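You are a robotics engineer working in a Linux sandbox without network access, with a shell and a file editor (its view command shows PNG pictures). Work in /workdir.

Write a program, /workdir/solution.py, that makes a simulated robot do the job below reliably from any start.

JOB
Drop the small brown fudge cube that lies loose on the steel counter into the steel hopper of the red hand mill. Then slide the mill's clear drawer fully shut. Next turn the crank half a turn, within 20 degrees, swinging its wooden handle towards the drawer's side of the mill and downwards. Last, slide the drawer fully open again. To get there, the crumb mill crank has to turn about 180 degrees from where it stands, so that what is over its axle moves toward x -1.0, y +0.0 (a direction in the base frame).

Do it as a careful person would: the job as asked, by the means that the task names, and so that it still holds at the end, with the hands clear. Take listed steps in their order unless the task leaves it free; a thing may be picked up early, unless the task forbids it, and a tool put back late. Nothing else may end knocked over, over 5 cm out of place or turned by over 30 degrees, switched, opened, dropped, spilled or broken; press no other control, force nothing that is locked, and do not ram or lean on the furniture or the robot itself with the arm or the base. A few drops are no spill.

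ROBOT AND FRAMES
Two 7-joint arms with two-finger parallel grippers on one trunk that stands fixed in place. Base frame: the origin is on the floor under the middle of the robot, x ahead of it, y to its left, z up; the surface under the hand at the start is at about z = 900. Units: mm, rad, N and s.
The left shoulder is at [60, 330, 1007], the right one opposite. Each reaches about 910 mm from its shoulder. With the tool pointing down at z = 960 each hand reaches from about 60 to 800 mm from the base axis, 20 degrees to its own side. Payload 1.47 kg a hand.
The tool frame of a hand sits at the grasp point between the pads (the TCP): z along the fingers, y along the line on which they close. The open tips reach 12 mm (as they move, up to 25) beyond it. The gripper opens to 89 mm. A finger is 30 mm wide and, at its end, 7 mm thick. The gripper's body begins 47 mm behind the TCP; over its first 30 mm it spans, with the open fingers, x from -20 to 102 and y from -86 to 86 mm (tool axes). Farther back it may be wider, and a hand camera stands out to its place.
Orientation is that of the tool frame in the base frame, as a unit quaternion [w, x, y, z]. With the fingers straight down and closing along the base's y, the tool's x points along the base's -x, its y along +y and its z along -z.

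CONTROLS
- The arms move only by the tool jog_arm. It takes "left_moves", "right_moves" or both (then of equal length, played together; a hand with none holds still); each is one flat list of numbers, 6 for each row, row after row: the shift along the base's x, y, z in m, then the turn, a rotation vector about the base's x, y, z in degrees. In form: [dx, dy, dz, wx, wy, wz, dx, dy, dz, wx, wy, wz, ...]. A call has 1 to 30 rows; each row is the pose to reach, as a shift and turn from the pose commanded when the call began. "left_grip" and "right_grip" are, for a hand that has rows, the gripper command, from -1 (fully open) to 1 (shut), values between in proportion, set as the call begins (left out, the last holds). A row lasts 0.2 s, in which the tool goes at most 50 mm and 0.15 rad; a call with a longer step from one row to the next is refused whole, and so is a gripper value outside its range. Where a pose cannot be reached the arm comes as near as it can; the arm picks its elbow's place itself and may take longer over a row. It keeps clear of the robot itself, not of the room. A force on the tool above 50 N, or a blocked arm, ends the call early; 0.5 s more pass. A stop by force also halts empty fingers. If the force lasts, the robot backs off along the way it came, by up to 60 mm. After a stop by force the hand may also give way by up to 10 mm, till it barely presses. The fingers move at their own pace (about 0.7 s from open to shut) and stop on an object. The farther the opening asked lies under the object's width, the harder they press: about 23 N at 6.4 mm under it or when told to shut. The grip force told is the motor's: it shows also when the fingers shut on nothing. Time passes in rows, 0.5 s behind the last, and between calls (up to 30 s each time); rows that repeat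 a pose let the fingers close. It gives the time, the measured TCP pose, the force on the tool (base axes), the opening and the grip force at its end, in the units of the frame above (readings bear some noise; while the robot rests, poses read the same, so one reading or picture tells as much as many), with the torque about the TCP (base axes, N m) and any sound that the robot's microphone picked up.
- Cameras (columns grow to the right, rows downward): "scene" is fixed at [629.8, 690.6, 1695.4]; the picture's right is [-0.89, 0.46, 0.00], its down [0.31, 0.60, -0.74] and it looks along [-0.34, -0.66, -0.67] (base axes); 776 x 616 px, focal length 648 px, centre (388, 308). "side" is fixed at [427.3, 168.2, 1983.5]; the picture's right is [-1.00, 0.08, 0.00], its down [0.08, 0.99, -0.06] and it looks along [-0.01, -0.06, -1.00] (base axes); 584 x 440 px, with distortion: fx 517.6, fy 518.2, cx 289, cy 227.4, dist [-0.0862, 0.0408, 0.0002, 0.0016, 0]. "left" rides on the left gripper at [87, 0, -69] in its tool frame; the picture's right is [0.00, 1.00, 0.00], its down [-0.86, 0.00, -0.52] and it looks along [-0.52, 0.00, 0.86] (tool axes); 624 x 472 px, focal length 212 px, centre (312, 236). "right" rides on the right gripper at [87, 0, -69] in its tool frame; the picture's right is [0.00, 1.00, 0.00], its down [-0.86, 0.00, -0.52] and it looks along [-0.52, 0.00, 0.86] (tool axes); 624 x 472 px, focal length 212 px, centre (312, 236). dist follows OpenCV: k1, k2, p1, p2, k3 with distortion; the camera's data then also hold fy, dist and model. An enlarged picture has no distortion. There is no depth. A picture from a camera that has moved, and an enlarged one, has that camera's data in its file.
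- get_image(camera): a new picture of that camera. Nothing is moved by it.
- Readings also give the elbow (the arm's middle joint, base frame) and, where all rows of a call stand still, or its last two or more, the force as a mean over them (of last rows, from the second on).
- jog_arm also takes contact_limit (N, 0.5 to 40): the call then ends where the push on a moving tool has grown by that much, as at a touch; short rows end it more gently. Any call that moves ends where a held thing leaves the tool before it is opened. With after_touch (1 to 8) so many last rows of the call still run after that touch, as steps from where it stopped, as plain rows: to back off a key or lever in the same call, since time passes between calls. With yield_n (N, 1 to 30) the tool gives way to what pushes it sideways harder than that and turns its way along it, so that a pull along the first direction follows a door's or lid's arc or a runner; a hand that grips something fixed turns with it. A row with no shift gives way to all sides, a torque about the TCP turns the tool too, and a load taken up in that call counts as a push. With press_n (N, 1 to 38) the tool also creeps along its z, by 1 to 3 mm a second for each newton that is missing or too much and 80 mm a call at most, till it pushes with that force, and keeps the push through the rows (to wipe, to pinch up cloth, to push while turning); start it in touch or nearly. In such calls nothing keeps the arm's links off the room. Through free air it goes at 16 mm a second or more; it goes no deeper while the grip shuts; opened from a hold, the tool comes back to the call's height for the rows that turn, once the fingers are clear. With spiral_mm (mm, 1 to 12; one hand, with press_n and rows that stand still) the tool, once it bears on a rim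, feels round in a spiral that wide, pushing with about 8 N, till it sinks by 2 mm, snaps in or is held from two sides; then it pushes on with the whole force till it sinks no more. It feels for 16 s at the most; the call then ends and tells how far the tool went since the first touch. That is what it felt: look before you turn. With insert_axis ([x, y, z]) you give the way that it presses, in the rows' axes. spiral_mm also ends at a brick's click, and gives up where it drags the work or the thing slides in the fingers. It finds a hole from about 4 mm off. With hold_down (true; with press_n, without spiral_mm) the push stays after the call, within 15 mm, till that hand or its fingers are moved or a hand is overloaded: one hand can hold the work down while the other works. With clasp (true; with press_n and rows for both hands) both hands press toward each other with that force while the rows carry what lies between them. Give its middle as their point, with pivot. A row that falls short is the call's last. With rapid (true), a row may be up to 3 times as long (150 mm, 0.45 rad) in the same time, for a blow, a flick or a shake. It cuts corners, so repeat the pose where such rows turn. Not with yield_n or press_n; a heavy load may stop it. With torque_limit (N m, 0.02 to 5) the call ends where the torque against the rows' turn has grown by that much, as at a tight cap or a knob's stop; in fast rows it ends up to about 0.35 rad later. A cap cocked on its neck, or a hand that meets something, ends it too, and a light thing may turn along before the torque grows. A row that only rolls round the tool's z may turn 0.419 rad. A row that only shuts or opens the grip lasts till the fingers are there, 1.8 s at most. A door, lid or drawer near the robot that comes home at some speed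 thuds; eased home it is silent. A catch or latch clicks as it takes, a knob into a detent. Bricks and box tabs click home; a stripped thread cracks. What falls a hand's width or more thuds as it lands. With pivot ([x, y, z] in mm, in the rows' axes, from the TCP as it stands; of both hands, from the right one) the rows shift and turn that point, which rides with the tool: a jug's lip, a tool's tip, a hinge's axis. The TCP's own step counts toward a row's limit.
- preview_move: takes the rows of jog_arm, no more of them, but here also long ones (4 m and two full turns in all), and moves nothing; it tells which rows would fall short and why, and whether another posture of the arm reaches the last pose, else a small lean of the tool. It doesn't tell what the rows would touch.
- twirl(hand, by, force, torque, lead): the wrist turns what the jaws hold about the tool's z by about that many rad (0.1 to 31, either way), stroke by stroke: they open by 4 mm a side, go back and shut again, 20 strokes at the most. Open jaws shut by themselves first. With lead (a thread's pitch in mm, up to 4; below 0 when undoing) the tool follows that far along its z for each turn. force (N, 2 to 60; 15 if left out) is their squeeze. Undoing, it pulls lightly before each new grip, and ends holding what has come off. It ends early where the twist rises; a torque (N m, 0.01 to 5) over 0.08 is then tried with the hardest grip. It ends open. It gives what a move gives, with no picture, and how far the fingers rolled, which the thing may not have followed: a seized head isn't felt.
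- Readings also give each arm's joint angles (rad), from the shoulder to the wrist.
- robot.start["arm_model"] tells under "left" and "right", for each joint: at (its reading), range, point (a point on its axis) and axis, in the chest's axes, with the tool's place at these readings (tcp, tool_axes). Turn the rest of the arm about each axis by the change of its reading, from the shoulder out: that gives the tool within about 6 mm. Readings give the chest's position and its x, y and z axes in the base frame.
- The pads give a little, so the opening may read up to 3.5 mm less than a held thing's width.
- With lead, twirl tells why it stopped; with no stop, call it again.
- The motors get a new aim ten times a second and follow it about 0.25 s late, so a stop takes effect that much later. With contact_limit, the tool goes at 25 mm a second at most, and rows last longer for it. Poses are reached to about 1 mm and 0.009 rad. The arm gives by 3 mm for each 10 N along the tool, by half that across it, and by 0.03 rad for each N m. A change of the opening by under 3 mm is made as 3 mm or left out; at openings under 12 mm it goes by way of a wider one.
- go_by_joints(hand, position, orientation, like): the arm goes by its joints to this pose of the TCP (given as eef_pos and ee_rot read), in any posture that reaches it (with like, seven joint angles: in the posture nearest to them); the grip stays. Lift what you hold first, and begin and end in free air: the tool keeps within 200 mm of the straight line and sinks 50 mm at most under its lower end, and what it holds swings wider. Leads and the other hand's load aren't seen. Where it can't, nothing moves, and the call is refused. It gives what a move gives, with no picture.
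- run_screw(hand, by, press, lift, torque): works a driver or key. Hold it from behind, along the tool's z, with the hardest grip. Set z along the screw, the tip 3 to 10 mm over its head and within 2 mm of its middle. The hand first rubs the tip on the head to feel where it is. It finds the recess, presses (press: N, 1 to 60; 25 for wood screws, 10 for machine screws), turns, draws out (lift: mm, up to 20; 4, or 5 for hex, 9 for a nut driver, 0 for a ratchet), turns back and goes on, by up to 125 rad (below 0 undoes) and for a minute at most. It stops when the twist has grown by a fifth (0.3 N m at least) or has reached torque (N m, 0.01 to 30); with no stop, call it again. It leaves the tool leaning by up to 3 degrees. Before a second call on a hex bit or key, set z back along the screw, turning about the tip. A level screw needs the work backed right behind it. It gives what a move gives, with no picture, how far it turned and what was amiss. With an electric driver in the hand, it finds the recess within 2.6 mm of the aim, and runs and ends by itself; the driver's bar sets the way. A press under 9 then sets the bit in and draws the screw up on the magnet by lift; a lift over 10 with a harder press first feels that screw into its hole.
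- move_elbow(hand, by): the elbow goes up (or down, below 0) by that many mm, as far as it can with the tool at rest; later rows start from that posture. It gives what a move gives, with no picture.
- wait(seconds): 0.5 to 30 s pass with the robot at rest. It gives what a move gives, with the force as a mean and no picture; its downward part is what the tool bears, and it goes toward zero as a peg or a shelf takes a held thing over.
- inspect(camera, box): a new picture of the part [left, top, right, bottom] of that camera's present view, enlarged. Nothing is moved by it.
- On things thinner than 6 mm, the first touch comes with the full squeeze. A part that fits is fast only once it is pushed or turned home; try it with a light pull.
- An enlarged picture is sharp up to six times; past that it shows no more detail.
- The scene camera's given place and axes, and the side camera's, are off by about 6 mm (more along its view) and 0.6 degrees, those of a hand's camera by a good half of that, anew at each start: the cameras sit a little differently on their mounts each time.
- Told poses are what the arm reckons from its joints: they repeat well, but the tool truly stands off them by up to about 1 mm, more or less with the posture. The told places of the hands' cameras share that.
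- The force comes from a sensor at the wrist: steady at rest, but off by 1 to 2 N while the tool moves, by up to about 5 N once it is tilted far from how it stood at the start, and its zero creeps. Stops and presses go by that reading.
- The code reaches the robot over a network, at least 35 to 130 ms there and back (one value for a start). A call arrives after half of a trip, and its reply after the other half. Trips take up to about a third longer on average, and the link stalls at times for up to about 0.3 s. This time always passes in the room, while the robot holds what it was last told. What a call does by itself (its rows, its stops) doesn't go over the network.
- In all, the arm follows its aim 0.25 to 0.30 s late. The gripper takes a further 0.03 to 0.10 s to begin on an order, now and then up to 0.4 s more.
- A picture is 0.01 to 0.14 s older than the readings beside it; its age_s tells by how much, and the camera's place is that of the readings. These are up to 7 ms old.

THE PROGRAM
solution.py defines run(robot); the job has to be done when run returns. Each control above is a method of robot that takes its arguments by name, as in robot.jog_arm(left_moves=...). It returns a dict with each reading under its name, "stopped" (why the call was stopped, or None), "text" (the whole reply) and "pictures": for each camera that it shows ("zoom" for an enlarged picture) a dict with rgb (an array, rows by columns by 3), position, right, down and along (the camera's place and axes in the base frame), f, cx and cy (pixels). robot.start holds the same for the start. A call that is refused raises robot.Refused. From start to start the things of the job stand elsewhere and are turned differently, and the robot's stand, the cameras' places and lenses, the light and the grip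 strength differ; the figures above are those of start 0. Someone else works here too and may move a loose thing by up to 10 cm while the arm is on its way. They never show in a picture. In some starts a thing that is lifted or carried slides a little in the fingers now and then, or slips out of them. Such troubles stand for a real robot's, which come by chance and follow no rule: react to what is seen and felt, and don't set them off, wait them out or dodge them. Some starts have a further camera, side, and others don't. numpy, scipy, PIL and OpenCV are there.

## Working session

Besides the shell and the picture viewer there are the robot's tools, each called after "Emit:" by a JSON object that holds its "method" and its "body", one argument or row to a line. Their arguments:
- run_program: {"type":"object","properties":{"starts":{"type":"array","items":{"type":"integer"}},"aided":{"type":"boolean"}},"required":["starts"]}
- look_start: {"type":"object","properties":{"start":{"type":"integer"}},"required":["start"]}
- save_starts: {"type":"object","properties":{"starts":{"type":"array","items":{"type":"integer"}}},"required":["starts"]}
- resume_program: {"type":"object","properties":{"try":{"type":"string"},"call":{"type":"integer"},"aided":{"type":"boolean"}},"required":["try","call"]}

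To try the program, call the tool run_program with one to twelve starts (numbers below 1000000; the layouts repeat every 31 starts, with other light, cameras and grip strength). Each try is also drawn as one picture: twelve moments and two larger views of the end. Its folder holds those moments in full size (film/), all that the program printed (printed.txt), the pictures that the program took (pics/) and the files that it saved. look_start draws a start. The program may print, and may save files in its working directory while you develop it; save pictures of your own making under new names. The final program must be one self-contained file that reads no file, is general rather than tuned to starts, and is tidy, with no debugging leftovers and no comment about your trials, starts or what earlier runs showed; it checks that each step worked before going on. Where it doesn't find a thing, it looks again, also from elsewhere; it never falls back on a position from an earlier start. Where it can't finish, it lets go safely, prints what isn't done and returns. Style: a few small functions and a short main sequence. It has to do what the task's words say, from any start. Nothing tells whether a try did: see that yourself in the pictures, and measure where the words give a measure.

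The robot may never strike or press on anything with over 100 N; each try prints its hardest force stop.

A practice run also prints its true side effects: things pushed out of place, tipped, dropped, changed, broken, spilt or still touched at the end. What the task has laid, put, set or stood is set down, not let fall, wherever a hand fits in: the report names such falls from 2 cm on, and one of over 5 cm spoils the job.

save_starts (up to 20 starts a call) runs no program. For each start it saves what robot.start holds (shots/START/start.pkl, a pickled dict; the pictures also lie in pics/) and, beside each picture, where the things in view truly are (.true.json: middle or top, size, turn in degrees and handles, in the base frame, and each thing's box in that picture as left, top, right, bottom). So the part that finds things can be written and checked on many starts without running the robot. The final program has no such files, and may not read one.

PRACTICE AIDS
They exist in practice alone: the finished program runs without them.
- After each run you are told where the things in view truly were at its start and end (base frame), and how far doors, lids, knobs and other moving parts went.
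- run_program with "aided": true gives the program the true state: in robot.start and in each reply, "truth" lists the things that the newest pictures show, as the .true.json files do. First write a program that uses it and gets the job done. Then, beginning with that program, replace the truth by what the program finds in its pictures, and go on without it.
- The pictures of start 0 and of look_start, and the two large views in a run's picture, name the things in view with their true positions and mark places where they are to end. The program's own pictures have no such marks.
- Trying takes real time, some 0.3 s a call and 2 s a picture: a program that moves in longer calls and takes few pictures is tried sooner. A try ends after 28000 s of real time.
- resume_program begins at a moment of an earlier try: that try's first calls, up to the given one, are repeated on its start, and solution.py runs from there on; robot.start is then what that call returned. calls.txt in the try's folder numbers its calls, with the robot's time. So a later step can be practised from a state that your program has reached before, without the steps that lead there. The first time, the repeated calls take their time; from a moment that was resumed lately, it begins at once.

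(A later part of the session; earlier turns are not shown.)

Emit:
{"method": "run_program", "body": {
  "starts": [6221,6222,6223,6224,6225,6226,6227,6228,6229,6230]
}}

```text
start 6221: the program ran to its end; ended at 161 s after 75 calls; force stops 0; side effects: none; picture: runs/055_start6221/film.png
truly, at the start (base frame, mm): fudge piece middle [460.0, 318.0, 908.0], turned 93.0 degrees; crumb mill hopper top [530.0, 20.0, 1065.0], turned -90.0 degrees; crumb mill drawer middle [426.0, 20.0, 939.0], slid to 90.0 (shut 0.0, open 90.0); crumb mill crank middle [530.0, 6.0, 1036.0], turned to 0.0 degrees (shut 0.0, open 360.0); crumb mill middle [530.0, 20.0, 1017.0], turned -90.0 degrees
truly, at the end (base frame, mm): fudge piece middle [554.0, 5.0, 1071.0], turned 93.0 degrees; crumb mill hopper top [530.0, 20.0, 1065.0], turned -90.0 degrees; crumb mill drawer middle [426.0, 20.0, 939.0], slid to 90.0 (shut 0.0, open 90.0); crumb mill crank middle [530.0, 6.0, 1024.0], turned to 180.0 degrees (shut 0.0, open 360.0); juice beaker middle [428.0, -350.0, 937.0], turned 180.0 degrees; induction plate heat dial middle [489.0, 340.0, 937.0], turned to 210.0 degrees (shut 210.0, open 0.0); citrus press lever middle [665.0, -540.0, 1280.0], turned to 80.0 degrees (shut 80.0, open 0.0)
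truly, parts that move: crumb mill drawer slides from 0 (shut) to 90 (open) mm: 90 at the start, -0 to 90 on the way, 90 at the end; crumb mill crank turns from 0 (shut) to 360 (open) degrees: 0 at the start, 0 to 180 on the way, 180 at the end; induction plate heat dial turns from 210 (shut) to 0 (open) degrees: 210 at the start, 210 to 210 on the way, 210 at the end; citrus press lever turns from 80 (shut) to 0 (open) degrees: 80 at the start, 80 to 80 on the way, 80 at the end; sugar cupboard door turns from 0 (shut) to 110 (open) degrees: 0 at the start, 0 to 0 on the way, 0 at the end; whisk drawer slides from 0 (shut) to 595 (open) mm: 0 at the start, 0 to 0 on the way, 0 at the end
feed_hopper: the cube could not be taken where it lay, and was drawn aside
Done.

start 6222: the program ran to its end; ended at 177 s after 76 calls; force stops 0; side effects: none; picture: runs/055_start6222/film.png
truly, at the start (base frame, mm): fudge piece middle [689.0, 152.0, 908.0], turned -129.0 degrees; crumb mill hopper top [580.0, 120.0, 1065.0], turned -90.0 degrees; crumb mill drawer middle [476.0, 120.0, 939.0], slid to 90.0 (shut 0.0, open 90.0); crumb mill crank middle [580.0, 107.0, 1036.0], turned to 0.0 degrees (shut 0.0, open 360.0)
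truly, at the end (base frame, mm): fudge piece middle [567.0, 122.0, 1070.0], turned -90.0 degrees; crumb mill hopper top [580.0, 120.0, 1065.0], turned -90.0 degrees; crumb mill drawer middle [476.0, 120.0, 939.0], slid to 90.0 (shut 0.0, open 90.0); crumb mill crank middle [580.0, 107.0, 1024.0], turned to 184.4 degrees (shut 0.0, open 360.0); juice beaker middle [478.0, -250.0, 937.0], turned -180.0 degrees; citrus press lever middle [715.0, -440.0, 1280.0], turned to 80.0 degrees (shut 80.0, open 0.0); induction plate heat dial middle [539.0, 440.0, 937.0], turned to 210.0 degrees (shut 210.0, open 0.0)
truly, parts that move: crumb mill drawer slides from 0 (shut) to 90 (open) mm: 90 at the start, -0 to 90 on the way, 90 at the end; crumb mill crank turns from 0 (shut) to 360 (open) degrees: 0 at the start, 0 to 184.4 on the way, 184.4 at the end; induction plate heat dial turns from 210 (shut) to 0 (open) degrees: 210 at the start, 210 to 210 on the way, 210 at the end; citrus press lever turns from 80 (shut) to 0 (open) degrees: 80 at the start, 80 to 80 on the way, 80 at the end; whisk drawer slides from 0 (shut) to 595 (open) mm: 0 at the start, 0 to 0 on the way, 0 at the end
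feed_hopper: the cube could not be taken where it lay, and was drawn aside
Done.

start 6223: the program ran to its end; ended at 137 s after 59 calls; force stops 0; side effects: none; picture: runs/055_start6223/film.png
truly, at the start (base frame, mm): fudge piece middle [355.0, 119.0, 908.0], turned 24.0 degrees; crumb mill hopper top [480.0, 20.0, 1065.0], turned -90.0 degrees; crumb mill drawer middle [376.0, 20.0, 939.0], slid to 90.0 (shut 0.0, open 90.0); crumb mill crank middle [480.0, 6.0, 1036.0], turned to 0.0 degrees (shut 0.0, open 360.0); crumb mill middle [480.0, 20.0, 1017.0], turned -90.0 degrees
truly, at the end (base frame, mm): fudge piece middle [466.0, 29.0, 1070.0], turned 0.0 degrees; crumb mill hopper top [480.0, 20.0, 1065.0], turned -90.0 degrees; crumb mill drawer middle [376.0, 20.0, 939.0], slid to 90.0 (shut 0.0, open 90.0); crumb mill crank middle [480.0, 6.0, 1024.0], turned to 178.3 degrees (shut 0.0, open 360.0); juice beaker middle [378.0, -350.0, 937.0], turned 180.0 degrees; citrus press lever middle [615.0, -540.0, 1280.0], turned to 80.0 degrees (shut 80.0, open 0.0); induction plate heat dial middle [439.0, 340.0, 937.0], turned to 210.0 degrees (shut 210.0, open 0.0)
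truly, parts that move: crumb mill drawer slides from 0 (shut) to 90 (open) mm: 90 at the start, -0 to 90 on the way, 90 at the end; crumb mill crank turns from 0 (shut) to 360 (open) degrees: 0 at the start, 0 to 178.3 on the way, 178.3 at the end; induction plate heat dial turns from 210 (shut) to 0 (open) degrees: 210 at the start, 210 to 210 on the way, 210 at the end; citrus press lever turns from 80 (shut) to 0 (open) degrees: 80 at the start, 80 to 80 on the way, 80 at the end; sugar cupboard door turns from 0 (shut) to 110 (open) degrees: 0 at the start, 0 to 0 on the way, 0 at the end; whisk drawer slides from 0 (shut) to 595 (open) mm: 0 at the start, 0 to 0 on the way, 0 at the end
Done.

start 6224: the program ran to its end; ended at 136 s after 60 calls; force stops 0; side effects: none; picture: runs/055_start6224/film.png
truly, at the start (base frame, mm): fudge piece middle [336.0, 206.0, 908.0], turned 97.0 degrees; crumb mill hopper top [530.0, 70.0, 1065.0], turned -90.0 degrees; crumb mill drawer middle [426.0, 70.0, 939.0], slid to 90.0 (shut 0.0, open 90.0); crumb mill crank middle [530.0, 56.0, 1036.0], turned to 0.0 degrees (shut 0.0, open 360.0); crumb mill middle [530.0, 70.0, 1017.0], turned -90.0 degrees
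truly, at the end (base frame, mm): fudge piece middle [507.0, 75.0, 1069.0], turned 90.0 degrees; crumb mill hopper top [530.0, 70.0, 1065.0], turned -90.0 degrees; crumb mill drawer middle [426.0, 70.0, 939.0], slid to 90.0 (shut 0.0, open 90.0); crumb mill crank middle [530.0, 56.0, 1024.0], turned to 178.8 degrees (shut 0.0, open 360.0); juice beaker middle [428.0, -300.0, 937.0], turned 180.0 degrees; citrus press lever middle [665.0, -490.0, 1280.0], turned to 80.0 degrees (shut 80.0, open 0.0); induction plate heat dial middle [489.0, 390.0, 937.0], turned to 210.0 degrees (shut 210.0, open 0.0)
truly, parts that move: crumb mill drawer slides from 0 (shut) to 90 (open) mm: 90 at the start, -0 to 90 on the way, 90 at the end; crumb mill crank turns from 0 (shut) to 360 (open) degrees: 0 at the start, 0 to 178.8 on the way, 178.8 at the end; induction plate heat dial turns from 210 (shut) to 0 (open) degrees: 210 at the start, 210 to 210 on the way, 210 at the end; citrus press lever turns from 80 (shut) to 0 (open) degrees: 80 at the start, 80 to 80 on the way, 80 at the end; sugar cupboard door turns from 0 (shut) to 110 (open) degrees: 0 at the start, 0 to 0 on the way, 0 at the end; whisk drawer slides from 0 (shut) to 595 (open) mm: 0 at the start, 0 to 0 on the way, 0 at the end
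Done.

start 6225: the program ran to its end; ended at 142 s after 60 calls; force stops 0; side effects: none; picture: runs/055_start6225/film.png
truly, at the start (base frame, mm): fudge piece middle [669.0, 226.0, 908.0], turned -97.0 degrees; crumb mill hopper top [530.0, 70.0, 1065.0], turned -90.0 degrees; crumb mill drawer middle [426.0, 70.0, 939.0], slid to 90.0 (shut 0.0, open 90.0); crumb mill crank middle [530.0, 57.0, 1036.0], turned to 0.0 degrees (shut 0.0, open 360.0); crumb mill middle [530.0, 70.0, 1017.0], turned -90.0 degrees
truly, at the end (base frame, mm): fudge piece middle [516.0, 94.0, 1070.0], turned 180.0 degrees; crumb mill hopper top [530.0, 70.0, 1065.0], turned -90.0 degrees; crumb mill drawer middle [426.0, 70.0, 939.0], slid to 90.0 (shut 0.0, open 90.0); crumb mill crank middle [530.0, 57.0, 1024.0], turned to 178.8 degrees (shut 0.0, open 360.0); juice beaker middle [428.0, -300.0, 937.0], turned -180.0 degrees; citrus press lever middle [665.0, -490.0, 1280.0], turned to 80.0 degrees (shut 80.0, open 0.0); induction plate heat dial middle [489.0, 390.0, 937.0], turned to 210.0 degrees (shut 210.0, open 0.0)
truly, parts that move: crumb mill drawer slides from 0 (shut) to 90 (open) mm: 90 at the start, -0 to 90 on the way, 90 at the end; crumb mill crank turns from 0 (shut) to 360 (open) degrees: 0 at the start, 0 to 178.8 on the way, 178.8 at the end; induction plate heat dial turns from 210 (shut) to 0 (open) degrees: 210 at the start, 210 to 210 on the way, 210 at the end; citrus press lever turns from 80 (shut) to 0 (open) degrees: 80 at the start, 80 to 80 on the way, 80 at the end; whisk drawer slides from 0 (shut) to 595 (open) mm: 0 at the start, 0 to 0 on the way, 0 at the end
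Done.

start 6226: the program ran to its end; ended at 141 s after 65 calls; force stops 0; side effects: none; picture: runs/055_start6226/film.png
truly, at the start (base frame, mm): fudge piece middle [623.0, 277.0, 908.0], turned 133.0 degrees; crumb mill drawer middle [426.0, 70.0, 939.0], slid to 90.0 (shut 0.0, open 90.0); crumb mill crank middle [530.0, 57.0, 1036.0], turned to 0.0 degrees (shut 0.0, open 360.0); crumb mill middle [530.0, 70.0, 1017.0], turned -90.0 degrees
truly, at the end (base frame, mm): fudge piece middle [507.0, 93.0, 1069.0], turned 180.0 degrees; crumb mill hopper top [530.0, 70.0, 1065.0], turned -90.0 degrees; crumb mill drawer middle [426.0, 70.0, 939.0], slid to 90.0 (shut 0.0, open 90.0); crumb mill crank middle [530.0, 57.0, 1024.0], turned to 184.6 degrees (shut 0.0, open 360.0); juice beaker middle [428.0, -300.0, 937.0], turned -180.0 degrees; citrus press lever middle [665.0, -490.0, 1280.0], turned to 80.0 degrees (shut 80.0, open 0.0); induction plate heat dial middle [489.0, 390.0, 937.0], turned to 210.0 degrees (shut 210.0, open 0.0)
truly, parts that move: crumb mill drawer slides from 0 (shut) to 90 (open) mm: 90 at the start, -0 to 90 on the way, 90 at the end; crumb mill crank turns from 0 (shut) to 360 (open) degrees: 0 at the start, 0 to 184.6 on the way, 184.6 at the end; induction plate heat dial turns from 210 (shut) to 0 (open) degrees: 210 at the start, 210 to 210 on the way, 210 at the end; citrus press lever turns from 80 (shut) to 0 (open) degrees: 80 at the start, 80 to 80 on the way, 80 at the end; whisk drawer slides from 0 (shut) to 595 (open) mm: 0 at the start, 0 to 0 on the way, 0 at the end
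Done.

start 6227: the program ran to its end; ended at 177 s after 86 calls; force stops 0; side effects: none; picture: runs/055_start6227/film.png
truly, at the start (base frame, mm): fudge piece middle [482.0, 426.0, 908.0], turned 113.0 degrees; crumb mill hopper top [580.0, 70.0, 1065.0], turned -90.0 degrees; crumb mill drawer middle [476.0, 70.0, 939.0], slid to 90.0 (shut 0.0, open 90.0); crumb mill crank middle [580.0, 56.0, 1036.0], turned to 0.0 degrees (shut 0.0, open 360.0)
truly, at the end (base frame, mm): fudge piece middle [567.0, 71.0, 1070.0], turned -90.0 degrees; crumb mill hopper top [580.0, 70.0, 1065.0], turned -90.0 degrees; crumb mill drawer middle [476.0, 70.0, 939.0], slid to 90.0 (shut 0.0, open 90.0); crumb mill crank middle [580.0, 56.0, 1024.0], turned to 184.2 degrees (shut 0.0, open 360.0); juice beaker middle [478.0, -300.0, 937.0], turned 180.0 degrees; induction plate heat dial middle [539.0, 390.0, 937.0], turned to 210.0 degrees (shut 210.0, open 0.0); citrus press lever middle [715.0, -490.0, 1280.0], turned to 80.0 degrees (shut 80.0, open 0.0)
truly, parts that move: crumb mill drawer slides from 0 (shut) to 90 (open) mm: 90 at the start, -0 to 90 on the way, 90 at the end; crumb mill crank turns from 0 (shut) to 360 (open) degrees: 0 at the start, 0 to 184.2 on the way, 184.2 at the end; induction plate heat dial turns from 210 (shut) to 0 (open) degrees: 210 at the start, 210 to 210 on the way, 210 at the end; citrus press lever turns from 80 (shut) to 0 (open) degrees: 80 at the start, 80 to 80 on the way, 80 at the end; whisk drawer slides from 0 (shut) to 595 (open) mm: 0 at the start, 0 to 0 on the way, 0 at the end
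feed_hopper: the cube slipped from the fingers
Done.

start 6228: the program ran to its end; ended at 134 s after 59 calls; force stops 0; side effects: none; picture: runs/055_start6228/film.png
truly, at the start (base frame, mm): fudge piece middle [426.0, 306.0, 908.0], turned 86.0 degrees; crumb mill hopper top [530.0, 70.0, 1065.0], turned -90.0 degrees; crumb mill drawer middle [426.0, 70.0, 939.0], slid to 90.0 (shut 0.0, open 90.0); crumb mill crank middle [530.0, 56.0, 1036.0], turned to 0.0 degrees (shut 0.0, open 360.0); crumb mill middle [530.0, 70.0, 1017.0], turned -90.0 degrees
truly, at the end (base frame, mm): fudge piece middle [506.0, 72.0, 1071.0], turned 91.0 degrees; crumb mill hopper top [530.0, 70.0, 1065.0], turned -90.0 degrees; crumb mill drawer middle [426.0, 70.0, 939.0], slid to 90.0 (shut 0.0, open 90.0); crumb mill crank middle [530.0, 56.0, 1024.0], turned to 177.6 degrees (shut 0.0, open 360.0); juice beaker middle [428.0, -300.0, 937.0], turned 180.0 degrees; citrus press lever middle [665.0, -490.0, 1280.0], turned to 80.0 degrees (shut 80.0, open 0.0); induction plate heat dial middle [489.0, 390.0, 937.0], turned to 210.0 degrees (shut 210.0, open 0.0)
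truly, parts that move: crumb mill drawer slides from 0 (shut) to 90 (open) mm: 90 at the start, -0 to 90 on the way, 90 at the end; crumb mill crank turns from 0 (shut) to 360 (open) degrees: 0 at the start, 0 to 177.6 on the way, 177.6 at the end; induction plate heat dial turns from 210 (shut) to 0 (open) degrees: 210 at the start, 210 to 210 on the way, 210 at the end; citrus press lever turns from 80 (shut) to 0 (open) degrees: 80 at the start, 80 to 80 on the way, 80 at the end; sugar cupboard door turns from 0 (shut) to 110 (open) degrees: 0 at the start, 0 to 0 on the way, 0 at the end; whisk drawer slides from 0 (shut) to 595 (open) mm: 0 at the start, 0 to 0 on the way, 0 at the end
Done.

start 6229: the program ran to its end; ended at 135 s after 59 calls; force stops 0; side effects: none; picture: runs/055_start6229/film.png
truly, at the start (base frame, mm): fudge piece middle [348.0, 185.0, 908.0], turned 102.0 degrees; crumb mill hopper top [480.0, 20.0, 1065.0], turned -90.0 degrees; crumb mill drawer middle [376.0, 20.0, 939.0], slid to 90.0 (shut 0.0, open 90.0); crumb mill crank middle [480.0, 6.0, 1036.0], turned to 0.0 degrees (shut 0.0, open 360.0); crumb mill middle [480.0, 20.0, 1017.0], turned -90.0 degrees
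truly, at the end (base frame, mm): fudge piece middle [466.0, 31.0, 1070.0], turned 90.0 degrees; crumb mill hopper top [480.0, 20.0, 1065.0], turned -90.0 degrees; crumb mill drawer middle [376.0, 20.0, 939.0], slid to 89.9 (shut 0.0, open 90.0); crumb mill crank middle [480.0, 6.0, 1024.0], turned to 179.4 degrees (shut 0.0, open 360.0); juice beaker middle [378.0, -350.0, 937.0], turned 180.0 degrees; citrus press lever middle [615.0, -540.0, 1280.0], turned to 80.0 degrees (shut 80.0, open 0.0); induction plate heat dial middle [439.0, 340.0, 937.0], turned to 210.0 degrees (shut 210.0, open 0.0)
truly, parts that move: crumb mill drawer slides from 0 (shut) to 90 (open) mm: 90 at the start, -0 to 90 on the way, 89.9 at the end; crumb mill crank turns from 0 (shut) to 360 (open) degrees: 0 at the start, 0 to 179.4 on the way, 179.4 at the end; induction plate heat dial turns from 210 (shut) to 0 (open) degrees: 210 at the start, 210 to 210 on the way, 210 at the end; citrus press lever turns from 80 (shut) to 0 (open) degrees: 80 at the start, 80 to 80 on the way, 80 at the end; sugar cupboard door turns from 0 (shut) to 110 (open) degrees: 0 at the start, 0 to 0 on the way, 0 at the end; whisk drawer slides from 0 (shut) to 595 (open) mm: 0 at the start, 0 to 0 on the way, 0 at the end
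Done.

start 6230: the program ran to its end; ended at 163 s after 75 calls; force stops 0; side effects: none; picture: runs/055_start6230/film.png
truly, at the start (base frame, mm): fudge piece middle [406.0, 145.0, 908.0], turned 107.0 degrees; crumb mill hopper top [580.0, 70.0, 1065.0], turned -90.0 degrees; crumb mill drawer middle [476.0, 70.0, 939.0], slid to 90.0 (shut 0.0, open 90.0); crumb mill crank middle [580.0, 57.0, 1036.0], turned to 0.0 degrees (shut 0.0, open 360.0)
truly, at the end (base frame, mm): fudge piece middle [561.0, 75.0, 1070.0], turned 124.0 degrees; crumb mill hopper top [580.0, 70.0, 1065.0], turned -90.0 degrees; crumb mill drawer middle [476.0, 70.0, 939.0], slid to 90.0 (shut 0.0, open 90.0); crumb mill crank middle [580.0, 57.0, 1024.0], turned to 184.0 degrees (shut 0.0, open 360.0); juice beaker middle [478.0, -300.0, 937.0], turned -180.0 degrees; induction plate heat dial middle [539.0, 390.0, 937.0], turned to 210.0 degrees (shut 210.0, open 0.0); citrus press lever middle [715.0, -490.0, 1280.0], turned to 80.0 degrees (shut 80.0, open 0.0)
truly, parts that move: crumb mill drawer slides from 0 (shut) to 90 (open) mm: 90 at the start, -0 to 90 on the way, 90 at the end; crumb mill crank turns from 0 (shut) to 360 (open) degrees: 0 at the start, 0 to 184 on the way, 184 at the end; induction plate heat dial turns from 210 (shut) to 0 (open) degrees: 210 at the start, 210 to 210 on the way, 210 at the end; citrus press lever turns from 80 (shut) to 0 (open) degrees: 80 at the start, 80 to 80 on the way, 80 at the end; sugar cupboard door turns from 0 (shut) to 110 (open) degrees: 0 at the start, 0 to 0 on the way, 0 at the end; whisk drawer slides from 0 (shut) to 595 (open) mm: 0 at the start, 0 to 0 on the way, 0 at the end
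feed_hopper: the cube could not be taken where it lay, and was drawn aside
Done.
```

View /workdir/runs/055_start6227/film.png

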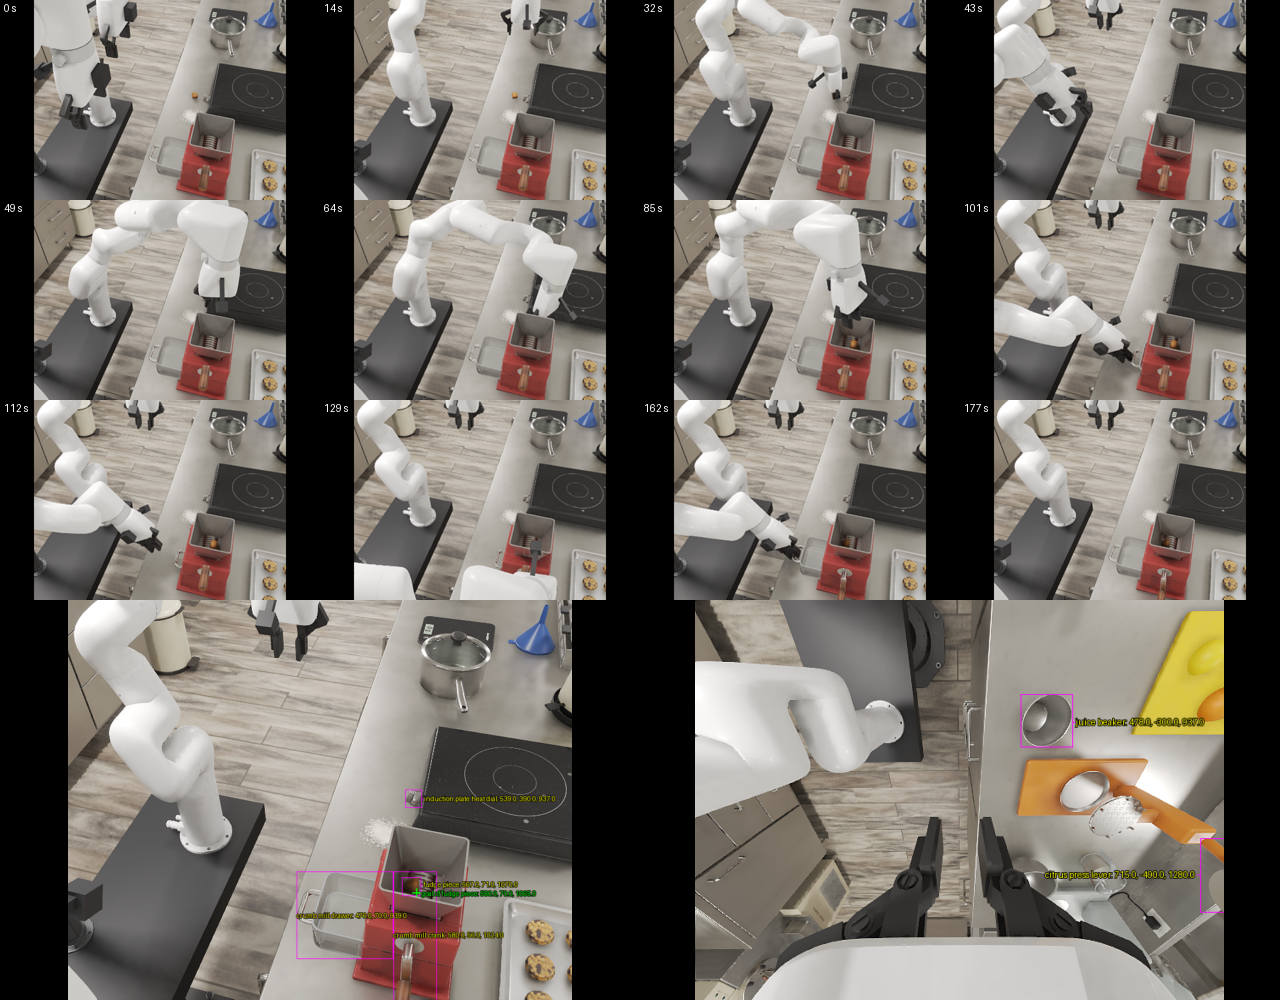

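```bash
cd /workdir; md5sum solution.py runs/05[345]_start*/solution.py | cut -c1-32 | sort | uniq -c; cat runs/05[345]_start*/printed.txt | sort | uniq -c; grep -c 'DEV' solution.py; for s in $(seq 6200 6230); do ls -d runs/*_start$s | wc -l; done | sort | uniq -c
```

```text
     32 f2a60a157de7dd2b48344b04ddbb604b
     31 Done.
      4 feed_hopper: the cube could not be taken where it lay, and was drawn aside
      3 feed_hopper: the cube slipped from the fingers
      3 feed_hopper: the fingers missed the cube
0
     31 1
```

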